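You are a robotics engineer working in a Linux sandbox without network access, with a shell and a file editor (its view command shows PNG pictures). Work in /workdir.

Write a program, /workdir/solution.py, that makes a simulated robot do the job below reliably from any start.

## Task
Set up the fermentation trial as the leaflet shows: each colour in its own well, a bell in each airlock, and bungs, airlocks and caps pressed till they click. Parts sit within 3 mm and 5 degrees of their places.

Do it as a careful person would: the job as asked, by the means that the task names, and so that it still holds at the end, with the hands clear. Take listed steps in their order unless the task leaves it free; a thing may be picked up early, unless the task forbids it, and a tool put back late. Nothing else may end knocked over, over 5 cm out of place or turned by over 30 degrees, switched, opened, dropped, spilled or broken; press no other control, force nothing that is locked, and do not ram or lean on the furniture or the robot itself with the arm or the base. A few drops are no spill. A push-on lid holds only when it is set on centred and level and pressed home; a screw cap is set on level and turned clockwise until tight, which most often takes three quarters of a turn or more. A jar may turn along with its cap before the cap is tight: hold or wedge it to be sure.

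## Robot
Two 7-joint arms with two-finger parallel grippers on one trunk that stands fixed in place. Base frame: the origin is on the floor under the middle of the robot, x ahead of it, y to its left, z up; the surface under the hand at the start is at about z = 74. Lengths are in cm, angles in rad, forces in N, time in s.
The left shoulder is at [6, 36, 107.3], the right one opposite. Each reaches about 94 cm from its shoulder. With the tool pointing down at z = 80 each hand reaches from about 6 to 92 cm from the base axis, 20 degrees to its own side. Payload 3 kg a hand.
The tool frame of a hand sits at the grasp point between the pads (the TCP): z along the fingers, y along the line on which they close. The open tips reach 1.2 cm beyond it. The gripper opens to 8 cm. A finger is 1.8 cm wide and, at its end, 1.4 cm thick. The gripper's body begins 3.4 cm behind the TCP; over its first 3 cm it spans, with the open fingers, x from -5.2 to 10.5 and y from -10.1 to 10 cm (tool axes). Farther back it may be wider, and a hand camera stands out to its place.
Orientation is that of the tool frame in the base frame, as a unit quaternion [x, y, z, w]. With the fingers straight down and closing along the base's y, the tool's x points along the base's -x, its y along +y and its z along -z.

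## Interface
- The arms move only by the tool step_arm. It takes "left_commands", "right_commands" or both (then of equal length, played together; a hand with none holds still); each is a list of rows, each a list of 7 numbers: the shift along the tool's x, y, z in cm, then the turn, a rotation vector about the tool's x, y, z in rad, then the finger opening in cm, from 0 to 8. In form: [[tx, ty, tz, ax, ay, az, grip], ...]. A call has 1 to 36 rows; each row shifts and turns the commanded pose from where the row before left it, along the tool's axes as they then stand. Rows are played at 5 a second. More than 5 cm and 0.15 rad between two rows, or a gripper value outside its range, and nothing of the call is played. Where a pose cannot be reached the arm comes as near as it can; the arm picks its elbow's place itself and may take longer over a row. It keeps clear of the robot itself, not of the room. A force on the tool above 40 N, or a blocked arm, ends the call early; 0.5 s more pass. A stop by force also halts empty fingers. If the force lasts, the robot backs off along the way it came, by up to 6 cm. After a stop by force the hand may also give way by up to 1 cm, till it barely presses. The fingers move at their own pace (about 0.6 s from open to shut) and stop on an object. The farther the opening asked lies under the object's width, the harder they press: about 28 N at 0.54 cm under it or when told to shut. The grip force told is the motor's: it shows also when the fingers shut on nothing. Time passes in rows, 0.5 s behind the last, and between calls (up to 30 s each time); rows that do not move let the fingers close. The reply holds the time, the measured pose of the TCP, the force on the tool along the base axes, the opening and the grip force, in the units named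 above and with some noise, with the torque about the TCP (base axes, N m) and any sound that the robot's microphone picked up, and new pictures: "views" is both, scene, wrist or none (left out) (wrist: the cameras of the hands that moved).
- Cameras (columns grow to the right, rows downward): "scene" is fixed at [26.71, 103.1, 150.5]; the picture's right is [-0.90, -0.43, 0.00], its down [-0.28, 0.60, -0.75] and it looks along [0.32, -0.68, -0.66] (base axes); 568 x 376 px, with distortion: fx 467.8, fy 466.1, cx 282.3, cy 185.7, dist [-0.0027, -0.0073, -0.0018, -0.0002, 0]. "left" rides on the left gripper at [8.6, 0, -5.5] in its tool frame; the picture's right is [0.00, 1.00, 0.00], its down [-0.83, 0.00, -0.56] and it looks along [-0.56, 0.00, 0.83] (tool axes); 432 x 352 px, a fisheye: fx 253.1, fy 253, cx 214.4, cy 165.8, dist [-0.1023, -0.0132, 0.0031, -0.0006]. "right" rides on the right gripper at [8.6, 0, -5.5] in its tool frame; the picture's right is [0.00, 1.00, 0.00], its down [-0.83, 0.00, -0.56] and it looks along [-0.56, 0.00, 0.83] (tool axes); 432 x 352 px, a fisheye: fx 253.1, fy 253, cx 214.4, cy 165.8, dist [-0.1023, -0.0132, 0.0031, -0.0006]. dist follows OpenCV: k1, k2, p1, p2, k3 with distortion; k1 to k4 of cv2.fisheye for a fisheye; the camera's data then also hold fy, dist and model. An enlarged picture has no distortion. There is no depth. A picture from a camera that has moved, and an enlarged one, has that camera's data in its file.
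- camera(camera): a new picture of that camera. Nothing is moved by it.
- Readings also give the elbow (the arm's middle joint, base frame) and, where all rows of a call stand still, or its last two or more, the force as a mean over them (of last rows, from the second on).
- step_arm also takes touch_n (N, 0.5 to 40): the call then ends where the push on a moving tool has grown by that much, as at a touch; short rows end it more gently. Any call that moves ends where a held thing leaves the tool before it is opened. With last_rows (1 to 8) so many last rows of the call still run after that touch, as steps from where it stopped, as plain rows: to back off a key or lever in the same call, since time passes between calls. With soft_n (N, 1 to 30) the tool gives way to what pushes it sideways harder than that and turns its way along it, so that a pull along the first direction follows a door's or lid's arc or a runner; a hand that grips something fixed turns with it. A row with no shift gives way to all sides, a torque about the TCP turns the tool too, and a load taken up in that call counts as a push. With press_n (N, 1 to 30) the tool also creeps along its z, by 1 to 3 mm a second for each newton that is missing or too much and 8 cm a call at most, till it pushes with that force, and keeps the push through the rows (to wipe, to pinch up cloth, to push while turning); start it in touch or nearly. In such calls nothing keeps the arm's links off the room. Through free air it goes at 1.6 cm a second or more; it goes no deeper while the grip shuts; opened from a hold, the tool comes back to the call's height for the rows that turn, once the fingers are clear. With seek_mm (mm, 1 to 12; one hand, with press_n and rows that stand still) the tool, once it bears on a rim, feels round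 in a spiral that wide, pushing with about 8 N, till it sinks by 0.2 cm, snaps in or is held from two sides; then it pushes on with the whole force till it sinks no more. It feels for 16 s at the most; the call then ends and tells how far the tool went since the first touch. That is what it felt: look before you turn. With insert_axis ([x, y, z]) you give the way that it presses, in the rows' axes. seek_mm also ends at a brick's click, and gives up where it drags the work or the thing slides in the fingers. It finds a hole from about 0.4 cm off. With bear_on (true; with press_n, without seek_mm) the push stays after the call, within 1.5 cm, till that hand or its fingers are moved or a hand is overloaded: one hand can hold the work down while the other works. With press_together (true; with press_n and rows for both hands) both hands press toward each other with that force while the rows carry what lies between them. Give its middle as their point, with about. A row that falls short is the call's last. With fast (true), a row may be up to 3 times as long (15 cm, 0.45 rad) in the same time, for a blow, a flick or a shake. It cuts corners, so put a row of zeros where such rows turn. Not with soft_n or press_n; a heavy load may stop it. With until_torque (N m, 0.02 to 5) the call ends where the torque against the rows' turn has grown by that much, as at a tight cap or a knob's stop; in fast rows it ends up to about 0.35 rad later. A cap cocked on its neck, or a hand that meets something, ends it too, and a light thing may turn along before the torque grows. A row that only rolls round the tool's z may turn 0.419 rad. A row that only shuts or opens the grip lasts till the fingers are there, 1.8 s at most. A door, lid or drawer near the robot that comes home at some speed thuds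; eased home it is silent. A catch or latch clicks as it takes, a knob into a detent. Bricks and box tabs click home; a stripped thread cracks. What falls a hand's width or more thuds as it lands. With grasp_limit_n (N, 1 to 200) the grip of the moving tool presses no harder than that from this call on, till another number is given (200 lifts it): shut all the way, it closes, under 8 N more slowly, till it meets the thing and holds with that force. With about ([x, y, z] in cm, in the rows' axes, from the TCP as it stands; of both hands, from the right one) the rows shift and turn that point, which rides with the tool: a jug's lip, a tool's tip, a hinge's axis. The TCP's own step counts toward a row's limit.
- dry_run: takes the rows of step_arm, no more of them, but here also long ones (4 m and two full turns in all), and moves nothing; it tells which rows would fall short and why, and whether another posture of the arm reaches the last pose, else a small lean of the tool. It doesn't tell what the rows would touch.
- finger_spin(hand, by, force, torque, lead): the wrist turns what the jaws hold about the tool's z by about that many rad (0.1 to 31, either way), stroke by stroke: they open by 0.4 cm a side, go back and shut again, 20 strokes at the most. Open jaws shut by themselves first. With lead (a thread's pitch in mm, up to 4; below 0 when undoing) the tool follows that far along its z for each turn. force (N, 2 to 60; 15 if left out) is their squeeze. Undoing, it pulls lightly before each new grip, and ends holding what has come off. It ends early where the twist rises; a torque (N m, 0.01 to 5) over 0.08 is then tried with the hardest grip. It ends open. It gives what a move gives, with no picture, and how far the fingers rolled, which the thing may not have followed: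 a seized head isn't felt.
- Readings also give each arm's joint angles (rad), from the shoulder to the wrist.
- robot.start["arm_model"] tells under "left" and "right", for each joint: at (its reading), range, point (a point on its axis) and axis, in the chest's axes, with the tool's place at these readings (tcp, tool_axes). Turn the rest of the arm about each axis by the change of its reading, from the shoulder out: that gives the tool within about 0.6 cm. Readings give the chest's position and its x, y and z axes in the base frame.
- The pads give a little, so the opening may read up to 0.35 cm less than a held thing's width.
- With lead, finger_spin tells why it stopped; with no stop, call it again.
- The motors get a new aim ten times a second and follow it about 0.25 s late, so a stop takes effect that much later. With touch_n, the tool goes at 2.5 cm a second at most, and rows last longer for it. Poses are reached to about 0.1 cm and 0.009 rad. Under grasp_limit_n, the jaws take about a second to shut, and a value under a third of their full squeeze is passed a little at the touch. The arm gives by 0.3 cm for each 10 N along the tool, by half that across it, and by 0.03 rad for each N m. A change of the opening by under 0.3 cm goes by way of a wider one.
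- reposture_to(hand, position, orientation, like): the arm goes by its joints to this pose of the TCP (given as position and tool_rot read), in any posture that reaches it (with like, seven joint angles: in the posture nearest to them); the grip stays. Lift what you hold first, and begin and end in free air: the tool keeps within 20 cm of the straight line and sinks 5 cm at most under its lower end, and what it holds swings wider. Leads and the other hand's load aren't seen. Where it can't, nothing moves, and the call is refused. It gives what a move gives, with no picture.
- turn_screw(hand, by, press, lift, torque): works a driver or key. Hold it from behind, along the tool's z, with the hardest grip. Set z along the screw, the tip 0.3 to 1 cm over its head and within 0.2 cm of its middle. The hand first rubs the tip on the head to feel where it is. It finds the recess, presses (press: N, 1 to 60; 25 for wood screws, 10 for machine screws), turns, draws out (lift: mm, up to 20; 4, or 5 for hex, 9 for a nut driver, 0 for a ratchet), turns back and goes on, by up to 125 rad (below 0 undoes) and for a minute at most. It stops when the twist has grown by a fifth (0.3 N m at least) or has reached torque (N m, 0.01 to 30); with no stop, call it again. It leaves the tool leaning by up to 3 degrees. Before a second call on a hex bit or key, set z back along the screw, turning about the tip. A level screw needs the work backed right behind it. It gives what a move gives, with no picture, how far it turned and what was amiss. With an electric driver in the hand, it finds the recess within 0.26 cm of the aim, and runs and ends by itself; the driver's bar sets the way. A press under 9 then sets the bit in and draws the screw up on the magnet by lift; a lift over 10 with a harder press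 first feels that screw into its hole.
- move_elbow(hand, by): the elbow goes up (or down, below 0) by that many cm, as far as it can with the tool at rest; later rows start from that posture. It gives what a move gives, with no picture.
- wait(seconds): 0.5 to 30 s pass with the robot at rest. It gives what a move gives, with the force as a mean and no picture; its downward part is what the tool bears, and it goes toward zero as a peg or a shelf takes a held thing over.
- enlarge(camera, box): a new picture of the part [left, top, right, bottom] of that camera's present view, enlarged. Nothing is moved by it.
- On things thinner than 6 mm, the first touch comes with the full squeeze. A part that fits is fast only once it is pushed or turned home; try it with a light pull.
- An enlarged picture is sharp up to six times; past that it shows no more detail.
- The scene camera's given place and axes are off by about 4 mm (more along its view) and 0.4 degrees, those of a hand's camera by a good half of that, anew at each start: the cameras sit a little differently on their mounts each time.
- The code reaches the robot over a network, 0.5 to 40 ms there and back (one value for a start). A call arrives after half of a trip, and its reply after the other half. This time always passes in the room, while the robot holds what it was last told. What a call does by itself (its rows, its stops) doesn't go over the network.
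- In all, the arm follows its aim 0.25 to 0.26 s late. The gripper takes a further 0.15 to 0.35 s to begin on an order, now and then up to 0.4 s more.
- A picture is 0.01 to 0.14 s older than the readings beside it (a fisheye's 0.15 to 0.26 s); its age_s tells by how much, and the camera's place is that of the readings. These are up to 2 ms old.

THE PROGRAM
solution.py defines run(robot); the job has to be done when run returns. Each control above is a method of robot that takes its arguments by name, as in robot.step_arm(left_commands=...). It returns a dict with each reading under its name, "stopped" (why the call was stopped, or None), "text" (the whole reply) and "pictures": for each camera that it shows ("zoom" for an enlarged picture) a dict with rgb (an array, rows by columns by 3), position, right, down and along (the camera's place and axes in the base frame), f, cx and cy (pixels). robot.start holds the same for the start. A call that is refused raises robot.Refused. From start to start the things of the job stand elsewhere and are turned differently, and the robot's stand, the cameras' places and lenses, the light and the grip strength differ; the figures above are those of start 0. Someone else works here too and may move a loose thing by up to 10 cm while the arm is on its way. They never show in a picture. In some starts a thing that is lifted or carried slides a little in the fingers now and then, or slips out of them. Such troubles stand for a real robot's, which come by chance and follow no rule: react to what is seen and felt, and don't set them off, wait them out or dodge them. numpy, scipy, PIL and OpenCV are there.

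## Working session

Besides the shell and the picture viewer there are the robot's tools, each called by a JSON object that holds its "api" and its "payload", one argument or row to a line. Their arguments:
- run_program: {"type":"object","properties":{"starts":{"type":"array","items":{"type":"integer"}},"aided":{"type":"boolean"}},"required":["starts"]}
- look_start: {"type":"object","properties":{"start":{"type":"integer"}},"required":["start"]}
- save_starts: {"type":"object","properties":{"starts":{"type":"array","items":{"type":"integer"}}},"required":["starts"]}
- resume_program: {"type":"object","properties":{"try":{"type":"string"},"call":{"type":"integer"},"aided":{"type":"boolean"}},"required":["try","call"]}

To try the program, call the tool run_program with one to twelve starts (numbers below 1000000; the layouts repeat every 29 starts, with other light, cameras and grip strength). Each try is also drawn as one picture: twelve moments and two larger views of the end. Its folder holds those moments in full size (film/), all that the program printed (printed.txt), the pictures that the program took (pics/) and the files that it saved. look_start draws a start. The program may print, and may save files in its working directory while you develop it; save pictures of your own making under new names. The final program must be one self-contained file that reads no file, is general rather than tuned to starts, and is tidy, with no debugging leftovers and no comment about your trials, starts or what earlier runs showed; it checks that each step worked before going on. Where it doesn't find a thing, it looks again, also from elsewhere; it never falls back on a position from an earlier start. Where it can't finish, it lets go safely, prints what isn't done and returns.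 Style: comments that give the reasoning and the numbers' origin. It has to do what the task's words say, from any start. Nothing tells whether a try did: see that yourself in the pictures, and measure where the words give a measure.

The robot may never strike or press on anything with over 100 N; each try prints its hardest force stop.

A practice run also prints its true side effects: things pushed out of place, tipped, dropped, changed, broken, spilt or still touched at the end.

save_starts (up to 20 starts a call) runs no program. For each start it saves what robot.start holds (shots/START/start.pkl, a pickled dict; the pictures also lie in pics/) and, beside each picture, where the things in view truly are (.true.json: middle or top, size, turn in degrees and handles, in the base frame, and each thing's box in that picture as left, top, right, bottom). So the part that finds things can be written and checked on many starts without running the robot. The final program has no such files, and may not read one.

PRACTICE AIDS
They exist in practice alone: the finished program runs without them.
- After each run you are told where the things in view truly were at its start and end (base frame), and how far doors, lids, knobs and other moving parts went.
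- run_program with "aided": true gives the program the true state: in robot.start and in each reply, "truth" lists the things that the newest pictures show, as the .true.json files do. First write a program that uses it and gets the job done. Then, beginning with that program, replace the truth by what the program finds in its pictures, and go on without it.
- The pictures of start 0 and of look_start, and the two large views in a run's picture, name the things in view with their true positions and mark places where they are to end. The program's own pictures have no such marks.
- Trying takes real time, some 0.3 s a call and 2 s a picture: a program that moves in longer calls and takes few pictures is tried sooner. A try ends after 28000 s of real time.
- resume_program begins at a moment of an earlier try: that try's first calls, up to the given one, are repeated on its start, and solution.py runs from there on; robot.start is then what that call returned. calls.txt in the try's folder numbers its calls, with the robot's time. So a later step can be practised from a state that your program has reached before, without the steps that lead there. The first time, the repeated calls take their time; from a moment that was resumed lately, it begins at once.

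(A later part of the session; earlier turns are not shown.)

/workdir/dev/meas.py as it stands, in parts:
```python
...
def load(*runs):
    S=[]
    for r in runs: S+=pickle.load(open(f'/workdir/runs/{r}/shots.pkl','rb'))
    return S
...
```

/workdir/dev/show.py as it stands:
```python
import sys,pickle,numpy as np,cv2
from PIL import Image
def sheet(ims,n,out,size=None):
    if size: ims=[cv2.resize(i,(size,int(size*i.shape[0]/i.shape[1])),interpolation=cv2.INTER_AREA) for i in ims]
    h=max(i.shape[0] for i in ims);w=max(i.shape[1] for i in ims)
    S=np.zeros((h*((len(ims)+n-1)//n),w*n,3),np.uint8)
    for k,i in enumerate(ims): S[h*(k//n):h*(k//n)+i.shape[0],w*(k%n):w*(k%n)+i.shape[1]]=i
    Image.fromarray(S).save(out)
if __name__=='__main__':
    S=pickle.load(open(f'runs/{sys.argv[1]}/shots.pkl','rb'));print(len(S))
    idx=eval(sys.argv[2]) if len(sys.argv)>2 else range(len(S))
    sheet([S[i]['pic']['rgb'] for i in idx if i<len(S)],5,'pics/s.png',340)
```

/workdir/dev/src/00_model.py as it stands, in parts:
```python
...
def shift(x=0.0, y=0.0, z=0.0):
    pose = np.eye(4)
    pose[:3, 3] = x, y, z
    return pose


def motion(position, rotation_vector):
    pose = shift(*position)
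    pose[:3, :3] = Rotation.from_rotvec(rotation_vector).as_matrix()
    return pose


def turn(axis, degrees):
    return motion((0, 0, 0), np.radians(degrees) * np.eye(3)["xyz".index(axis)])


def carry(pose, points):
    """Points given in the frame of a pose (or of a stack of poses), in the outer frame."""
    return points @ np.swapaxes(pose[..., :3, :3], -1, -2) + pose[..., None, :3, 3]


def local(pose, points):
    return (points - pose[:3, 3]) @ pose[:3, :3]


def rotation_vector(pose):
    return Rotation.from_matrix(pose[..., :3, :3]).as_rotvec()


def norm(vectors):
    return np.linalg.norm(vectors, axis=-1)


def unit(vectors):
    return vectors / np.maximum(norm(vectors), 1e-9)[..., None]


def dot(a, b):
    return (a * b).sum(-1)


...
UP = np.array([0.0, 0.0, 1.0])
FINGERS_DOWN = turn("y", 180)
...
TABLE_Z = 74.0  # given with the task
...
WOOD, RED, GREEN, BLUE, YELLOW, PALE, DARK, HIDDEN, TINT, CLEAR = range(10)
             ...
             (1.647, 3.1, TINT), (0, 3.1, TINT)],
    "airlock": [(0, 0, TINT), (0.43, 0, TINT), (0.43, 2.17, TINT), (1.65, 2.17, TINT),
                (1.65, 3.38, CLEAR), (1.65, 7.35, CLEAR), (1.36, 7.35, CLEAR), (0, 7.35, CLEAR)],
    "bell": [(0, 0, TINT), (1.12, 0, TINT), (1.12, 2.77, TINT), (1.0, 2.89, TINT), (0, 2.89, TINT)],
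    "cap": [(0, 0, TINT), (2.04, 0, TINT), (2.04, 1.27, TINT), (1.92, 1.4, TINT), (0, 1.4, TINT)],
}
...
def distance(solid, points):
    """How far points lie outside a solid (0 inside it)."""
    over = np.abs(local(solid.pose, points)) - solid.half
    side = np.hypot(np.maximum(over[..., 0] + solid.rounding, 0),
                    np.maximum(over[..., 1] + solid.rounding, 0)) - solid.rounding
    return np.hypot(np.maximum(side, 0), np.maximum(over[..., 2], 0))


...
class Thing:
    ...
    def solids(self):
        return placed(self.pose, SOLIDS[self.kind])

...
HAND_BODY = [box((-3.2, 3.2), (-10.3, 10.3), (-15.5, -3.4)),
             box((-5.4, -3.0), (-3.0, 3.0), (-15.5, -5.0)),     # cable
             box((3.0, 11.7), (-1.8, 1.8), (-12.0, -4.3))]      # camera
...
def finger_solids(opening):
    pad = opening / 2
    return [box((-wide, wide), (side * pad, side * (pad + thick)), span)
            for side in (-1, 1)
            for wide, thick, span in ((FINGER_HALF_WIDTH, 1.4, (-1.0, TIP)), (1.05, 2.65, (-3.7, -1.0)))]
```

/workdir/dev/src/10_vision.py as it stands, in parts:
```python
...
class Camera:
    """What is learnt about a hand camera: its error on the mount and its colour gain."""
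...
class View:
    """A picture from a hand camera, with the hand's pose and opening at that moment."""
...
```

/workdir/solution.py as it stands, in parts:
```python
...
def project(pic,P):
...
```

```bash
cd /workdir/dev; python - <<'E'
s=open('src/00_model.py').read()
a=s.index('    "airlock": [(0, 0, TINT)'); b=s.index('    "bell": [(0, 0')
s=s[:a]+'''    "airlock": [(0, 0, TINT), (0.39, 0, TINT), (0.42, 2.17, TINT), (1.67, 2.17, TINT),
                (1.66, 3.35, CLEAR), (1.64, 7.35, CLEAR), (1.37, 7.35, CLEAR), (0, 7.35, CLEAR)],
'''+s[b:]
s=s.replace("(2.04, 0, TINT), (2.04, 1.27, TINT)","(2.055, 0, TINT), (2.05, 1.27, TINT)")
open('src/00_model.py','w').write(s)
E
cat > src/40_arm.py <<'E'


# ---------------------------------------------------------------- reach and clearance

# Link lengths and joint ranges, from the robot's arm model.
UPPER_ARM, FOREARM, WRIST_OFFSET, WRIST_TO_TCP = 32.66, 39.27, 8.8, 20.7
FOREARM_KINK = np.radians(12.1)       # between the line elbow-wrist and the fifth joint's axis
LONGEST = 71.3                        # shoulder to wrist; the arm is quite straight at 71.9
BEND_RANGE, ROLL_RANGE = (-0.576, 3.124), (-3.648, 2.077)      # joints 6 and 7
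LINK_RADIUS = 6.0

Posture = namedtuple("Posture", "strain roll wrist elbow")


def ramp(value, start, end):
    """0 up to start, growing to 1 at end and infinite beyond."""
    share = np.maximum((value - start) / (end - start), 0)
    return np.where(share > 1, np.inf, share ** 2)


def postures(side, tools):
    """The easiest posture of the left (side 1) or right (-1) arm for each tool pose.

    Each angle of the last joint fixes the wrist's place, and with it the elbow's.  Strain
    grows near the arm's limits and with an elbow swung aside; it is infinite out of reach.
    """
    roll = np.linspace(ROLL_RANGE[0] + 0.1, ROLL_RANGE[1] - 0.1, 111)[:, None]
    x, y, z, tcp = (tools[:, None, :3, i] for i in range(4))
    offset = -np.cos(roll) * x - side * np.sin(roll) * y
    wrist = tcp - WRIST_TO_TCP * z - WRIST_OFFSET * offset
    line = wrist - [6.0, 36.0 * side, 107.3]
    length, line = norm(line), unit(line)
    spread = np.arccos(np.clip((FOREARM ** 2 + length ** 2 - UPPER_ARM ** 2) / (2 * FOREARM * length), -1, 1))
    ratio = np.cos(spread + FOREARM_KINK) / np.hypot(dot(z, line), dot(offset, line))
    bend = np.arctan2(dot(offset, line), dot(z, line)) - np.arccos(np.clip(ratio, -1, 1))
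    axis = np.cos(bend)[..., None] * z + np.sin(bend)[..., None] * offset
    raised = unit(line * dot(axis, line)[..., None] - axis)
    swing = np.arccos(np.clip(dot(raised, unit(UP - line * line[..., 2:])), -1, 1))
    strain = (np.where(ratio > 1, np.inf, 0) + 3 * ramp(swing, 0, 1.1) + 2 * ramp(length, 67, LONGEST)
              + ramp(-length, -36, -26) + ramp(-bend, -0.1, -BEND_RANGE[0] - 0.15)
              + ramp(np.abs(roll[:, 0] - np.mean(ROLL_RANGE)), 2.3, 2.8))
    elbow = wrist + FOREARM * (np.sin(spread)[..., None] * raised - np.cos(spread)[..., None] * line)
    best = np.arange(len(tools)), strain.argmin(1)
    return Posture(strain[best], roll[best[1], 0], wrist[best], elbow[best])


def surface(solids, spacing):
    """Points spread over the faces of solids."""
    clouds = []
    for solid in solids:
        axes = [np.linspace(-1, 1, int(np.ceil(2 * half / spacing)) + 1) for half in solid.half]
        grid = np.stack(np.meshgrid(*axes), -1).reshape(-1, 3)
        points = grid[np.abs(grid).max(1) == 1] * solid.half
        if solid.rounding:
            points[:, :2] = unit(points[:, :2]) * np.minimum(norm(points[:, :2]), solid.rounding)[:, None]
        clouds.append(carry(solid.pose, points))
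    return np.vstack(clouds)


BODY_POINTS = surface(HAND_BODY, 1.4)
AMPLE = 4.0     # room beyond this is of no interest


def clearance(points, things):
    """Least distance to the things, up to AMPLE, for each of a stack of point clouds."""
    centres = points.mean(1)
    radii = norm(points - centres[:, None]).max(1)
    room = np.full(len(points), AMPLE)
    for solid in (solid for thing in things for solid in thing.solids()):
        near = distance(solid, centres) < radii + room
        if near.any():
            room[near] = np.minimum(room[near], distance(solid, points[near]).min(1))
    return room


def arm_clearance(tools, posture, things):
    """Room around the hand's body, the wrist and the forearm."""
    body = carry(tools, BODY_POINTS)
    flange = carry(tools, np.array([[0, 0, -17.0], [0, 0, -WRIST_TO_TCP - 2]]))
    forearm = np.linspace(posture.wrist, posture.elbow, 10, axis=1)
    links = np.concatenate([flange, forearm], 1)
    room = np.minimum(body[..., 2].min(1), links[..., 2].min(1) - LINK_RADIUS) - TABLE_Z
    for solid in (solid for thing in things for solid in thing.solids()):
        room = np.minimum(room, distance(solid, links).min(1) - LINK_RADIUS)
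    return np.minimum(room, clearance(body, things))


def swing_and_twist(tool):
    """A tool's orientation as a lean of its axis (rotation vector) after a turn about the vertical."""
    axis = np.cross(-UP, tool[:3, 2])
    swing = unit(axis) * np.arctan2(norm(axis), -tool[2, 2])
    rest = motion((0, 0, 0), -swing) @ tool @ FINGERS_DOWN
    return swing, np.degrees(np.arctan2(rest[1, 0], rest[0, 0]))


def crossings(side, start, end):
    """Level paths from over start to over end, the low and direct ones first."""
    (swing_a, twist_a), (swing_b, twist_b) = swing_and_twist(start), swing_and_twist(end)
    short = (twist_b - twist_a + 180) % 360 - 180
    a, b = start[:3, 3], end[:3, 3]
    inward = unit(np.array([35, 25 * side, 0]) - (a + b) / 2 * [1, 1, 0])
    for bulge, rise in sorted(itertools.product((0, 10, 22), (0, 3, 6, 10, 14, 19, 25)), key=sum):
        for twist in (short, short - 360 * np.sign(short)):
            count = int(max(norm(b - a) / 2.5, abs(twist) / 8, norm(swing_b - swing_a) / 0.13, bulge)) + 2
            path = []
            for share in np.linspace(0, 1, count):
                x, y, _ = a + share * (b - a) + inward * bulge * np.sin(np.pi * share)
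                path.append(motion((x, y, max(a[2], b[2]) + rise), swing_a + share * (swing_b - swing_a))
                            @ turn("z", twist_a + share * twist) @ FINGERS_DOWN)
            yield np.array(path)


# ---------------------------------------------------------------- moving an arm

class Trouble(Exception):
    """A step went wrong; the job looks again and makes another attempt."""


class Arm:
    def __init__(self, robot, name):
        self.robot, self.name = robot, name
        self.side = 1 if name == "left" else -1
        self.camera = Camera()
        self.grip = 8.0
        self.held = None        # the held thing, its pose in the tool frame
        self._read(robot.start)
        self.first_view = self._view(robot.start["pictures"][name])
        # Rows add to the commanded pose, which the hand misses by some 0.05 cm and 0.004 rad,
        # anew in each call.  So that pose is estimated over several calls; doubt is the
        # variance of its place and turn in units of one such miss.
        self.command, self.doubt = self.tool, np.ones(2)

    def _read(self, reply):
        self.reply = reply
        self.tool = motion(reply[f"{self.name}_position"],
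                           Rotation.from_quat(reply[f"{self.name}_tool_rot"]).as_rotvec())
        self.opening = reply[f"{self.name}_opening"]
        self.roll = reply[f"{self.name}_joint angles"][6]

    def _view(self, picture):
        return View(picture, self.camera, self.tool, self.opening)

    def play(self, poses, pace=4.8, **options):
        """Go through the poses at pace cm a row; returns why the arm stopped early, or None."""
        rows, last = [], self.command
        for pose in poses:
            spin = rotation_vector(np.linalg.inv(last) @ pose)
            way = pose[:3, 3] - last[:3, 3]
            count = max(1, int(np.ceil(max(norm(way) / pace, norm(spin) / 0.145))))
            for _ in range(count):
                row = np.r_[way @ last[:3, :3], spin] / count
                last = last @ motion(row[:3], row[3:])
                rows.append((row, last))
        for first in range(0, len(rows), 36):
            batch = rows[first:first + 36]
            commands = {f"{self.name}_commands": [[*map(float, row), float(self.grip)] for row, _ in batch]}
            self._read(self.robot.step_arm(views="none", **commands, **options))
            self._track(batch[-1][1], bool(self.reply["stopped"]) or "press_n" in options)
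            if self.reply["stopped"]:
                return self.reply["stopped"]
        return None

    def _track(self, aimed, interrupted):
        travel = norm(aimed[:3, 3] - self.command[:3, 3])
        self.doubt = self.doubt + [0.05 + self.doubt[1] * (travel / 12) ** 2, 0.05]
        miss = np.linalg.inv(aimed) @ self.tool
        if interrupted or norm(miss[:3, 3]) > 0.5 or norm(rotation_vector(miss)) > 0.03:
            self.command, self.doubt = self.tool, np.ones(2)
            return
        gain = self.doubt / (self.doubt + 1)
        self.command = aimed @ motion(gain[0] * miss[:3, 3], gain[1] * rotation_vector(miss))
        self.doubt = gain

    def move(self, *poses, **options):
        """A move that nothing should stop."""
        stopped = self.play(poses, **options)
        if stopped or norm(self.tool[:3, 3] - poses[-1][:3, 3]) > 1.0:
            raise Trouble(f"the {self.name} arm stopped short ({stopped})")

    def set_grip(self, opening):
        self.grip = min(opening, 8.0)
        self.play([self.command])

    def outline(self):
        """Points on the fingers and on what they hold, in the tool frame."""
        return surface(finger_solids(max(self.grip, self.opening)) + (self.held.solids() if self.held else []), 1.2)

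    def route(self, target, things):
        """Poses up, across and down to the target that keep clear of the things; or None."""
        outline = self.outline()
        for path in crossings(self.side, self.command, target):
            points = carry(path, outline)
            if points[..., 2].min() < TABLE_Z + 2.5:
                continue
            posture = postures(self.side, path)
            # The last joint has less than a full turn, so only one way round may be open.
            if np.isinf(posture.strain).any() or np.abs(np.diff(np.r_[self.roll, posture.roll])).max() > 1.0:
                continue
            if min(clearance(points, things).min(), arm_clearance(path, posture, things).min()) > 1.8:
                # Poses are doubled at the corners, so that the lagging arm does not cut them.
                return [path[0], path[0], *path[1:], path[-1], target]
        return None

    def travel(self, target, things, grip=None):
        poses = self.route(target, things)
        if poses is None:
            raise Trouble(f"the {self.name} arm has no clear way")
        self.move(*poses)
        if grip is not None and abs(grip - self.grip) > 0.05:
            self.set_grip(grip)

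    def settle(self):
        """Pictures are up to 0.26 s old and the arm creeps for a second after a move."""
        self._read(self.robot.wait(seconds=1.0))

    def look(self):
        return self._view(self.robot.camera(camera=self.name)["pictures"][self.name])

    def zoom(self, points):
        """An enlarged picture of the square around the points."""
        view = self.first_view
        pixels = view.project(carry(view.tool, local(self.tool, points)))
        low, high = pixels.min(0), pixels.max(0)
        size = np.clip((high - low).max() * 1.15 + 14, 72, 330)      # 72 px is the sharp limit, six times
        corner = np.clip((low + high - size) / 2, 0, view.size - size)
        area = [int(n) for n in (*corner, *(corner + size))]
        return self._view(self.robot.enlarge(camera=self.name, box=area)["pictures"]["zoom"])
E
cat > build.py <<'E'
import glob,sys
src=''.join(open(f).read() for f in sorted(glob.glob('/workdir/dev/src/*.py')))
for extra in sys.argv[1:]: src+='\n\n'+open('/workdir/dev/'+extra).read()
open('/workdir/solution.py','w').write(src)
E
cat > x_kin.py <<'E'
def run(robot):
    import pickle
    L,R=Arm(robot,'left'),Arm(robot,'right'); rng=np.random.default_rng(0); log=[]
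    for a in (L,R): a.travel(shift(36,52*a.side,112)@FINGERS_DOWN,[])
    for a in (R,L):
        n=0
        while n<40:
            az=np.radians(rng.uniform(-40,15))*a.side; r=rng.uniform(50,92)
            p=np.array([6+r*np.cos(az),36*a.side+r*np.sin(az),rng.uniform(76,95)])
            T=shift(*p)@turn('z',rng.uniform(0,360))@turn('y',rng.choice([0,10,20,30,45,55,-10,-20,-45]))@FINGERS_DOWN
            po=postures(a.side,T[None])
            if not np.isfinite(po.strain[0]) or (po.strain[0]<.7 and rng.random()<.9): continue
            poses=a.route(T,[])
            if poses is None: print('no route',p.round(),po.strain); continue
            rows=[];last=a.command
            idx=np.unique(np.linspace(0,len(poses)-3,min(len(poses)-2,30)).round().astype(int))
            for q in [poses[i] for i in idx]+[T]:
                d=np.linalg.inv(last)@q; rows.append([*map(float,d[:3,3]),*map(float,rotation_vector(d)),8.]); last=q
            rep=robot.dry_run(**{a.name+'_commands':rows}); n+=1
            log.append(('dry',a.side,T,po,rep['text']))
        # real moves, high up
        n=0
        while n<14:
            az=np.radians(rng.uniform(-30,10))*a.side; r=rng.uniform(45,72)
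            p=np.array([6+r*np.cos(az),36*a.side+r*np.sin(az),rng.uniform(102,106)])
            T=shift(*p)@turn('z',rng.uniform(0,360))@turn('y',rng.choice([0,10,20,30,45,55,-10,-20,-45]))@FINGERS_DOWN
            po=postures(a.side,T[None])
            if not np.isfinite(po.strain[0]) or a.route(T,[]) is None: continue
            n+=1
            try: a.travel(T,[])
            except Trouble as e: print(e,a.reply['text'][:300])
            print(a.name,'strain',po.strain.round(2),'roll',po.roll.round(2),a.roll,'elbow',po.elbow.round()[0],np.round(a.reply[a.name+'_elbow']),'err',(a.tool[:3,3]-p).round(2),a.reply['time_s'])
        a.travel(shift(36,52*a.side,112)@FINGERS_DOWN,[])
    for _,s,T,po,t in log:
        if 'would fall short' in t and 'nothing' not in t.lower(): pass
    pickle.dump([(s,T,tuple(po),t) for _,s,T,po,t in log],open('dry.pkl','wb'))
E
python build.py x_kin.py
```

```text
(no output)
```

{"api": "run_program", "payload": {
  "starts": [13],
  "aided": true
}}

```text
start 13: the program ran to its end; ended at 180 s after 115 calls; force stops 0; side effects: none; picture: runs/012_start13/film.png
truly, at the start (base frame, cm): bottle block middle [49.7, 2.6, 79.9], turned -8.0 degrees; neck plate middle [78.5, 0.0, 76.0], turned -90.0 degrees; red label bottle middle [77.7, 23.8, 79.9], turned 113.0 degrees; airlock bell middle [57.3, -8.1, 75.4], turned 139.0 degrees; green label bottle middle [89.6, 37.7, 79.9], turned 176.0 degrees; airlock bell middle [53.8, -37.6, 75.4], turned 84.0 degrees; blue label bottle middle [80.0, 41.9, 79.9], turned 55.0 degrees; airlock bell middle [44.1, -21.9, 75.4], turned 134.0 degrees; red bung middle [51.4, 27.3, 75.5], turned -133.0 degrees; red airlock middle [61.1, -16.5, 77.7], turned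 132.0 degrees; red dust cap middle [64.6, -25.4, 74.7], turned -21.0 degrees; green bung middle [63.0, 28.9, 75.5], turned -179.0 degrees; green airlock middle [68.8, -18.9, 77.7], turned -179.0 degrees; green dust cap middle [45.3, -11.4, 74.7], turned 179.0 degrees; blue bung middle [67.4, 40.7, 75.5], turned 20.0 degrees; blue airlock middle [54.7, -45.2, 77.7], turned -116.0 degrees
truly, at the end (base frame, cm): bottle block middle [49.7, 2.6, 79.9], turned -8.0 degrees; neck plate middle [78.5, 0.0, 76.0], turned -90.0 degrees; red label bottle middle [77.7, 23.8, 79.9], turned 113.0 degrees; airlock bell middle [57.3, -8.1, 75.4], turned 139.0 degrees; green label bottle middle [89.6, 37.7, 79.9], turned 176.0 degrees; airlock bell middle [53.8, -37.6, 75.4], turned 84.0 degrees; blue label bottle middle [80.0, 41.9, 79.9], turned 55.0 degrees; airlock bell middle [44.1, -21.9, 75.4], turned 134.0 degrees; red bung middle [51.4, 27.3, 75.5], turned -133.0 degrees; red airlock middle [61.1, -16.5, 77.7], turned 132.0 degrees; red dust cap middle [64.6, -25.4, 74.7], turned -21.0 degrees; green bung middle [63.0, 28.9, 75.5], turned -179.0 degrees; green airlock middle [68.8, -18.9, 77.7], turned -179.0 degrees; green dust cap middle [45.3, -11.4, 74.7], turned 179.0 degrees; blue bung middle [67.4, 40.7, 75.5], turned 20.0 degrees; blue airlock middle [54.7, -45.2, 77.7], turned -116.0 degrees
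rain [0.] roll [-2.69] -2.443 elbow [ 23. -37. 135.] [ 23. -46. 134.] err [ 0.11  0.04 -0.03] 69.1
right strain [0.] roll [-0.58] -0.447 elbow [ 26. -30. 133.] [ 28. -34. 132.] err [0.09 0.11 0.02] 75.2
right strain [1.61] roll [1.98] -3.382 elbow [ 20. -17. 130.] [ 33. -42. 125.] err [-0.09 -0.06  0.03] 81.4
right strain [0.] roll [0.17] 0.283 elbow [ 19. -32. 137.] [ 20. -37. 137.] err [0.01 0.08 0.02] 88.8
right strain [0.] roll [1.27] 1.131 elbow [  8. -37. 140.] [  8. -32. 140.] err [-0.14 -0.08 -0.12] 94.1
no route [74.  6. 83.] [0.79295511]
no route [67. 25. 80.] [0.503828]
no route [90. 29. 82.] [0.54780608]
no route [65. -3. 85.] [0.79219941]
no route [83. 53. 88.] [1.31111662]
no route [68.  8. 79.] [0.0026083]
no route [65. 42. 87.] [1.05415471]
no route [84. 36. 93.] [1.01021522]
no route [85. 33. 85.] [1.54338402]
no route [76. -1. 85.] [1.27277981]
no route [80. 22. 80.] [1.92609167]
no route [72. -6. 80.] [0.87604223]
no route [87. 51. 91.] [1.38230944]
no route [81.  2. 95.] [1.74579918]
left strain [0.] roll [0.42] 0.391 elbow [ 24.  39. 134.] [ 25.  38. 134.] err [0.19 0.01 0.21] 104.1
left strain [0.] roll [-0.58] -0.579 elbow [ 19.  31. 137.] [ 19.  31. 137.] err [-0.13  0.04 -0.19] 108.0
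left strain [0.01] roll [0.77] 0.71 elbow [ 29.  35. 131.] [ 29.  33. 131.] err [-0.04  0.01  0.04] 111.9
left strain [0.] roll [-1.29] -1.267 elbow [ 16.  32. 138.] [ 15.  33. 138.] err [-0.07 -0.03  0.01] 117.1
left strain [0.15] roll [-1.19] -1.168 elbow [ 15.  25. 137.] [ 18.  31. 138.] err [-0.01 -0.07  0.02] 121.6
left strain [0.02] roll [1.02] 1.073 elbow [ 10.  34. 140.] [ 10.  41. 139.] err [ 0.13  0.02 -0.08] 139.2
left strain [0.] roll [0.97] 0.812 elbow [ 25.  44. 133.] [ 29.  36. 131.] err [ 0.01 -0.01  0.07] 141.9
left strain [0.] roll [-1.79] -1.897 elbow [ 24.  27. 133.] [ 22.  23. 133.] err [-0.    0.11  0.01] 148.9
left strain [0.] roll [1.22] 1.379 elbow [  7.  37. 140.] [  7.  42. 139.] err [ 0.07 -0.11 -0.02] 155.2
left strain [0.72] roll [1.88] 1.827 elbow [ 28.  28. 131.] [ 28.  27. 130.] err [0.11 0.09 0.09] 158.3
left strain [0.] roll [1.02] 0.927 elbow [ 19.  35. 137.] [ 19.  31. 137.] err [ 0.03 -0.13 -0.05] 161.3
left strain [0.] roll [0.82] 0.759 elbow [ 20.  33. 137.] [ 20.  31. 137.] err [-0.07  0.07 -0.11] 164.0
left strain [0.] roll [-2.04] -2.079 elbow [ 25.  28. 132.] [ 25.  27. 132.] err [-0.05 -0.02 -0.02] 170.1
left strain [0.] roll [0.57] 0.588 elbow [ 14.  35. 139.] [ 14.  35. 139.] err [ 0.02 -0.06  0.03] 175.7
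```

```bash
cd /workdir; head -30 runs/012_start13/printed.txt | cut -c1-200; cd dev; python - <<'E'
from lib import *
D=pickle.load(open('/workdir/runs/012_start13/dry.pkl','rb'))
from collections import Counter
print(Counter(t[:60] for *_,t in D).most_common(5))
for s,T,po,t in D:
    if 'short by' in t or 'row ' in t:
        print(s,T[:3,3].round(),T[:3,2].round(2),'strain',po[0].round(2),'roll',po[1].round(2),'len',norm(po[2][0]-[6,36*s,107.3]).round(1),t[:260].replace('\n',' '))
print(np.round(sorted(po[0][0] for s,T,po,t in D if not('short by' in t or 'row ' in t)),1))
E
```

```text
no route [ 87. -19.  78.] [1.13312256]
no route [81. -3. 87.] [1.00958836]
no route [ 89. -20.  95.] [1.16332859]
no route [74.  4. 83.] [1.16906943]
no route [ 86. -35.  88.] [1.39734811]
no route [70.  3. 89.] [0.7541779]
no route [ 72. -14.  92.] [2.00668823]
no route [ 85. -34.  80.] [1.52866659]
no route [68. 15. 84.] [0.37900186]
no route [81.  2. 92.] [1.4532121]
no route [72.  7. 84.] [0.9044983]
no route [80. -8. 95.] [1.58683137]
no route [58.  2. 87.] [2.04274526]
no route [ 91. -34.  86.] [2.17657906]
no route [75.  3. 76.] [0.78870692]
right strain [0.] roll [-2.69] -2.777 elbow [ 30. -39. 129.] [ 30. -36. 129.] err [ 0.08 -0.02 -0.  ] 18.9
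right strain [3.04] roll [1.98] 2.028 elbow [ 30. -20. 122.] [ 30. -21. 124.] err [-0.1   0.06  0.14] 27.5
right strain [0.] roll [0.77] 0.522 elbow [ 23. -27. 134.] [ 20. -20. 132.] err [-0.11 -0.01 -0.  ] 31.6
right strain [1.11] roll [-3.55] -3.643 elbow [ 27. -44. 131.] [ 27. -40. 132.] err [-0.01  0.01  0.01] 39.0
right strain [0.] roll [-1.39] -1.349 elbow [ 27. -24. 130.] [ 28. -26. 130.] err [ 0.03  0.07 -0.1 ] 43.5
right strain [0.01] roll [-2.39] -2.339 elbow [ 22. -38. 136.] [ 22. -41. 136.] err [-0.06  0.    0.11] 47.2
right strain [0.] roll [-0.23] -0.208 elbow [ 21. -31. 136.] [ 21. -32. 136.] err [ 0.02  0.01 -0.05] 52.6
right strain [0.01] roll [1.58] 1.581 elbow [ 30. -34. 130.] [ 30. -35. 130.] err [-0.   -0.15 -0.06] 60.4
right strain [0.] roll [-1.74] -1.463 elbow [ 23. -31. 135.] [ 25. -40. 133.] err [-0.    0.05  0.11] 65.8
right strain [0.] roll [-2.69] -2.443 elbow [ 23. -37. 135.] [ 23. -46. 134.] err [ 0.11  0.04 -0.03] 69.1
right strain [0.] roll [-0.58] -0.447 elbow [ 26. -30. 133.] [ 28. -34. 132.] err [0.09 0.11 0.02] 75.2
right strain [1.61] roll [1.98] -3.382 elbow [ 20. -17. 130.] [ 33. -42. 125.] err [-0.09 -0.06  0.03] 81.4
right strain [0.] roll [0.17] 0.283 elbow [ 19. -32. 137.] [ 20. -37. 137.] err [0.01 0.08 0.02] 88.8
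right strain [0.] roll [1.27] 1.131 elbow [  8. -37. 140.] [  8. -32. 140.] err [-0.14 -0.08 -0.12] 94.1
no route [74.  6. 83.] [0.79295511]
[('every row is in reach', 80)]
-1 [ 67. -31.  77.] [-0.17 -0.02 -0.98] strain [0.] roll [-0.03] len 56.9 every row is in reach
-1 [ 72. -34.  79.] [-0.06 -0.34 -0.94] strain [0.87] roll [1.83] len 60.1 every row is in reach
-1 [ 61. -48.  94.] [ 0.54 -0.45 -0.71] strain [0.79] roll [-0.28] len 40.9 every row is in reach
-1 [ 62. -12.  92.] [ 0.52 -0.48 -0.71] strain [0.97] roll [1.83] len 48.9 every row is in reach
-1 [ 64. -28.  86.] [ 0.34  0.05 -0.94] strain [0.] roll [-3.1] len 43.1 every row is in reach
-1 [ 76. -41.  95.] [-0.07 -0.16 -0.98] strain [0.] roll [-1.09] len 63.7 every row is in reach
-1 [ 76. -41.  91.] [-0.14 -0.1  -0.98] strain [1.37] roll [-3.55] len 64.9 every row is in reach
-1 [ 58. -45.  92.] [ 0.6  -0.55 -0.57] strain [2.24] roll [-2.44] len 34.0 every row is in reach
-1 [ 56. -19.  85.] [ 0.74 -0.36 -0.57] strain [1.85] roll [-3.15] len 44.1 every row is in reach
-1 [72. -3. 83.] [ 0. -0. -1.] strain [0.] roll [0.52] len 65.4 every row is in reach
-1 [ 63. -17.  90.] [ 0.11  0.14 -0.98] strain [0.79] roll [-3.35] len 49.0 every row is in reach
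-1 [ 74. -22.  81.] [-0.11 -0.81 -0.57] strain [0.92] roll [-0.84] len 69.9 every row is in reach
-1 [ 52. -14.  85.] [ 0.29  0.64 -0.71] strain [1.27] roll [-0.13] len 38.6 every row is in reach
-1 [77. -3. 87.] [ 0.57  0.59 -0.57] strain [0.84] roll [-2.39] len 64.1 every row is in reach
-1 [63. -5. 80.] [ 0.1  -0.49 -0.87] strain [0.] roll [-0.84] len 60.9 every row is in reach
-1 [ 69. -17.  88.] [-0.18 -0.29 -0.94] strain [1.1] roll [-3.55] len 63.6 every row is in reach
-1 [ 66. -46.  76.] [-0.13 -0.7  -0.71] strain [2.09] roll [1.98] len 56.6 every row is in reach
-1 [ 63. -37.  89.] [ 0.5  -0.65 -0.57] strain [0.61] roll [-0.74] len 44.4 every row is in reach
-1 [47. -6. 82.] [-0.57  0.41 -0.71] strain [0.] roll [-2.64] len 50.6 every row is in reach
-1 [ 63. -16.  82.] [ 0.44 -0.24 -0.87] strain [0.] roll [-1.19] len 49.5 every row is in reach
-1 [ 78. -43.  94.] [ 0.1   0.49 -0.87] strain [0.] roll [1.27] len 63.4 every row is in reach
-1 [ 60. -18.  90.] [ 0.43 -0.56 -0.71] strain [1.24] roll [1.83] len 46.1 every row is in reach
-1 [ 69. -43.  79.] [ 0.17 -0.01 -0.98] strain [0.] roll [-0.08] len 52.2 every row is in reach
-1 [ 64. -30.  89.] [ 0.04 -0.71 -0.71] strain [1.68] roll [1.93] len 52.1 every row is in reach
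-1 [ 52. -12.  79.] [ 0.05 -0.34 -0.94] strain [0.99] roll [1.78] len 46.4 every row is in reach
-1 [69. -8. 77.] [-0.26  0.66 -0.71] strain [0.] roll [0.87] len 63.9 every row is in reach
-1 [79. -7. 87.] [ 0.18  0.29 -0.94] strain [1.41] roll [1.98] len 65.6 every row is in reach
-1 [58. -1. 86.] [ 0.71 -0.01 -0.71] strain [1.06] roll [-0.84] len 50.2 every row is in reach
-1 [ 56. -45.  87.] [ 0.58  0.41 -0.71] strain [0.57] roll [-2.44] len 39.7 every row is in reach
-1 [50. -2. 92.] [-0.13 -0.32 -0.94] strain [0.42] roll [-3.35] len 54.3 every row is in reach
-1 [ 58. -37.  81.] [ 0.56 -0.6  -0.57] strain [1.99] roll [-3.] len 44.4 every row is in reach
-1 [ 56. -42.  93.] [-0.36  0.61 -0.71] strain [0.] roll [-2.64] len 53.5 every row is in reach
-1 [65.  7. 80.] [ 0.24  0.78 -0.57] strain [1.14] roll [0.72] len 59.7 every row is in reach
-1 [ 67. -36.  85.] [ 0.14 -0.69 -0.71] strain [1.48] roll [1.88] len 51.6 every row is in reach
-1 [ 77. -17.  77.] [ 0.04  0.71 -0.71] strain [0.01] roll [-2.14] len 65.0 every row is in reach
-1 [62.  4. 82.] [ 0.71  0.02 -0.71] strain [1.26] roll [0.47] len 53.5 every row is in reach
-1 [88. -7. 82.] [ 0.37  0.6  -0.71] strain [1.49] roll [1.73] len 70.5 every row is in reach
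-1 [ 57. -10.  83.] [ 0.31  0.63 -0.71] strain [1.17] roll [-3.1] len 45.5 every row is in reach
-1 [64.  3. 90.] [ 0.63 -0.32 -0.71] strain [0.71] roll [1.83] len 56.8 every row is in reach
-1 [ 85. -12.  95.] [ 0.62  0.34 -0.71] strain [0.] roll [-0.89] len 62.9 every row is in reach
1 [64. 40. 83.] [ 0.18  0.29 -0.94] strain [0.] roll [-1.49] len 47.2 every row is in reach
1 [67. 50. 90.] [ 0.31  0.76 -0.57] strain [0.14] roll [-0.84] len 49.7 every row is in reach
1 [89.  7. 88.] [ 0.58 -0.4  -0.71] strain [1.] roll [-3.35] len 68.2 every row is in reach
1 [63. 46. 93.] [ 0.  0. -1.] strain [0.] roll [0.77] len 49.5 every row is in reach
1 [58.  9. 93.] [ 0.68 -0.18 -0.71] strain [1.] roll [-3.1] len 39.0 every row is in reach
1 [94. 39. 83.] [ 0.63 -0.33 -0.71] strain [1.19] roll [-1.19] len 70.2 every row is in reach
1 [74. 28. 84.] [-0.08  0.16 -0.98] strain [1.41] roll [1.98] len 62.5 every row is in reach
1 [70.  7. 84.] [-0.01  0.17 -0.98] strain [1.2] roll [1.93] len 63.7 every row is in reach
1 [59.  9. 88.] [-0.13 -0.12 -0.98] strain [0.] roll [1.02] len 52.3 every row is in reach
1 [68. 17. 94.] [ 0.1   0.14 -0.98] strain [0.] roll [-1.74] len 55.8 every row is in reach
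1 [ 69. -16.  88.] [ 0.32 -0.11 -0.94] strain [0.] roll [0.52] len 67.2 every row is in reach
1 [77. 33. 92.] [-0.08 -0.16 -0.98] strain [0.] roll [1.02] len 63.7 every row is in reach
1 [66.  3. 79.] [ 0.08 -0.15 -0.98] strain [0.93] roll [-3.4] len 58.1 every row is in reach
1 [63. 11. 85.] [-0.09  0.33 -0.94] strain [1.3] roll [-3.55] len 59.7 every row is in reach
1 [63.  1. 85.] [ 0.71 -0.01 -0.71] strain [0.95] roll [-3.1] len 51.3 every row is in reach
1 [67. 22. 81.] [-0.12  0.32 -0.94] strain [1.59] roll [-3.55] len 59.7 every row is in reach
1 [55. 22. 80.] [-0.07 -0.33 -0.94] strain [0.] roll [-2.19] len 44.5 every row is in reach
1 [60. 33. 81.] [-0.14 -0.1  -0.98] strain [0.] roll [0.52] len 48.7 every row is in reach
1 [66. -0. 79.] [-0. -0. -1.] strain [0.] roll [-2.24] len 61.4 every row is in reach
1 [58. 33. 84.] [-0. -0. -1.] strain [0.] roll [-1.94] len 43.3 every row is in reach
1 [76. 12. 94.] [ 0.68  0.2  -0.71] strain [0.12] roll [1.68] len 57.8 every row is in reach
1 [74. 50. 89.] [ 0.67  0.48 -0.57] strain [1.37] roll [-3.1] len 51.4 every row is in reach
1 [81. 38. 82.] [ 0.59  0.39 -0.71] strain [0.7] roll [1.73] len 60.1 every row is in reach
1 [72. 38. 86.] [-0.21  0.27 -0.94] strain [1.89] roll [-3.55] len 62.5 every row is in reach
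1 [65. -9. 91.] [ 0.16  0.07 -0.98] strain [0.] roll [-1.94] len 63.7 every row is in reach
1 [63. -5. 79.] [ 0.05 -0.5  -0.87] strain [0.] roll [1.37] len 58.3 every row is in reach
1 [ 70. -10.  81.] [ 0.38 -0.6  -0.71] strain [0.1] roll [-1.74] len 63.6 every row is in reach
1 [77. 28. 84.] [ 0.11  0.14 -0.98] strain [0.] roll [1.22] len 61.4 every row is in reach
1 [56. 11. 81.] [-0.15  0.08 -0.98] strain [0.] roll [-0.03] len 51.3 every row is in reach
1 [58. 26. 77.] [ 0.49  0.11 -0.87] strain [0.94] roll [-2.95] len 39.8 every row is in reach
1 [49.  5. 81.] [ 0.47 -0.18 -0.87] strain [0.8] roll [-3.05] len 37.8 every row is in reach
1 [62. 48. 82.] [-0.  0. -1.] strain [0.97] roll [1.88] len 50.2 every row is in reach
1 [63. 35. 79.] [ 0.55  0.61 -0.57] strain [1.59] roll [-0.43] len 47.9 every row is in reach
1 [69. 35. 83.] [-0.25  0.23 -0.94] strain [0.89] roll [-3.5] len 61.0 every row is in reach
1 [62. 19. 79.] [ 0.42 -0.57 -0.71] strain [1.28] roll [-0.08] len 47.6 every row is in reach
1 [57. 38. 80.] [-0.11  0.32 -0.94] strain [0.86] roll [1.78] len 45.4 every row is in reach
1 [68. 43. 76.] [ 0.08  0.7  -0.71] strain [0.] roll [-0.74] len 56.1 every row is in reach
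1 [76. 39. 92.] [-0.  0. -1.] strain [1.62] roll [1.98] len 62.1 every row is in reach
1 [48.  2. 87.] [ 0.04 -0.17 -0.98] strain [0.73] roll [-3.35] len 43.9 every row is in reach
1 [72. 24. 85.] [-0.33 -0.37 -0.87] strain [0.] roll [0.72] len 65.1 every row is in reach
[]
```

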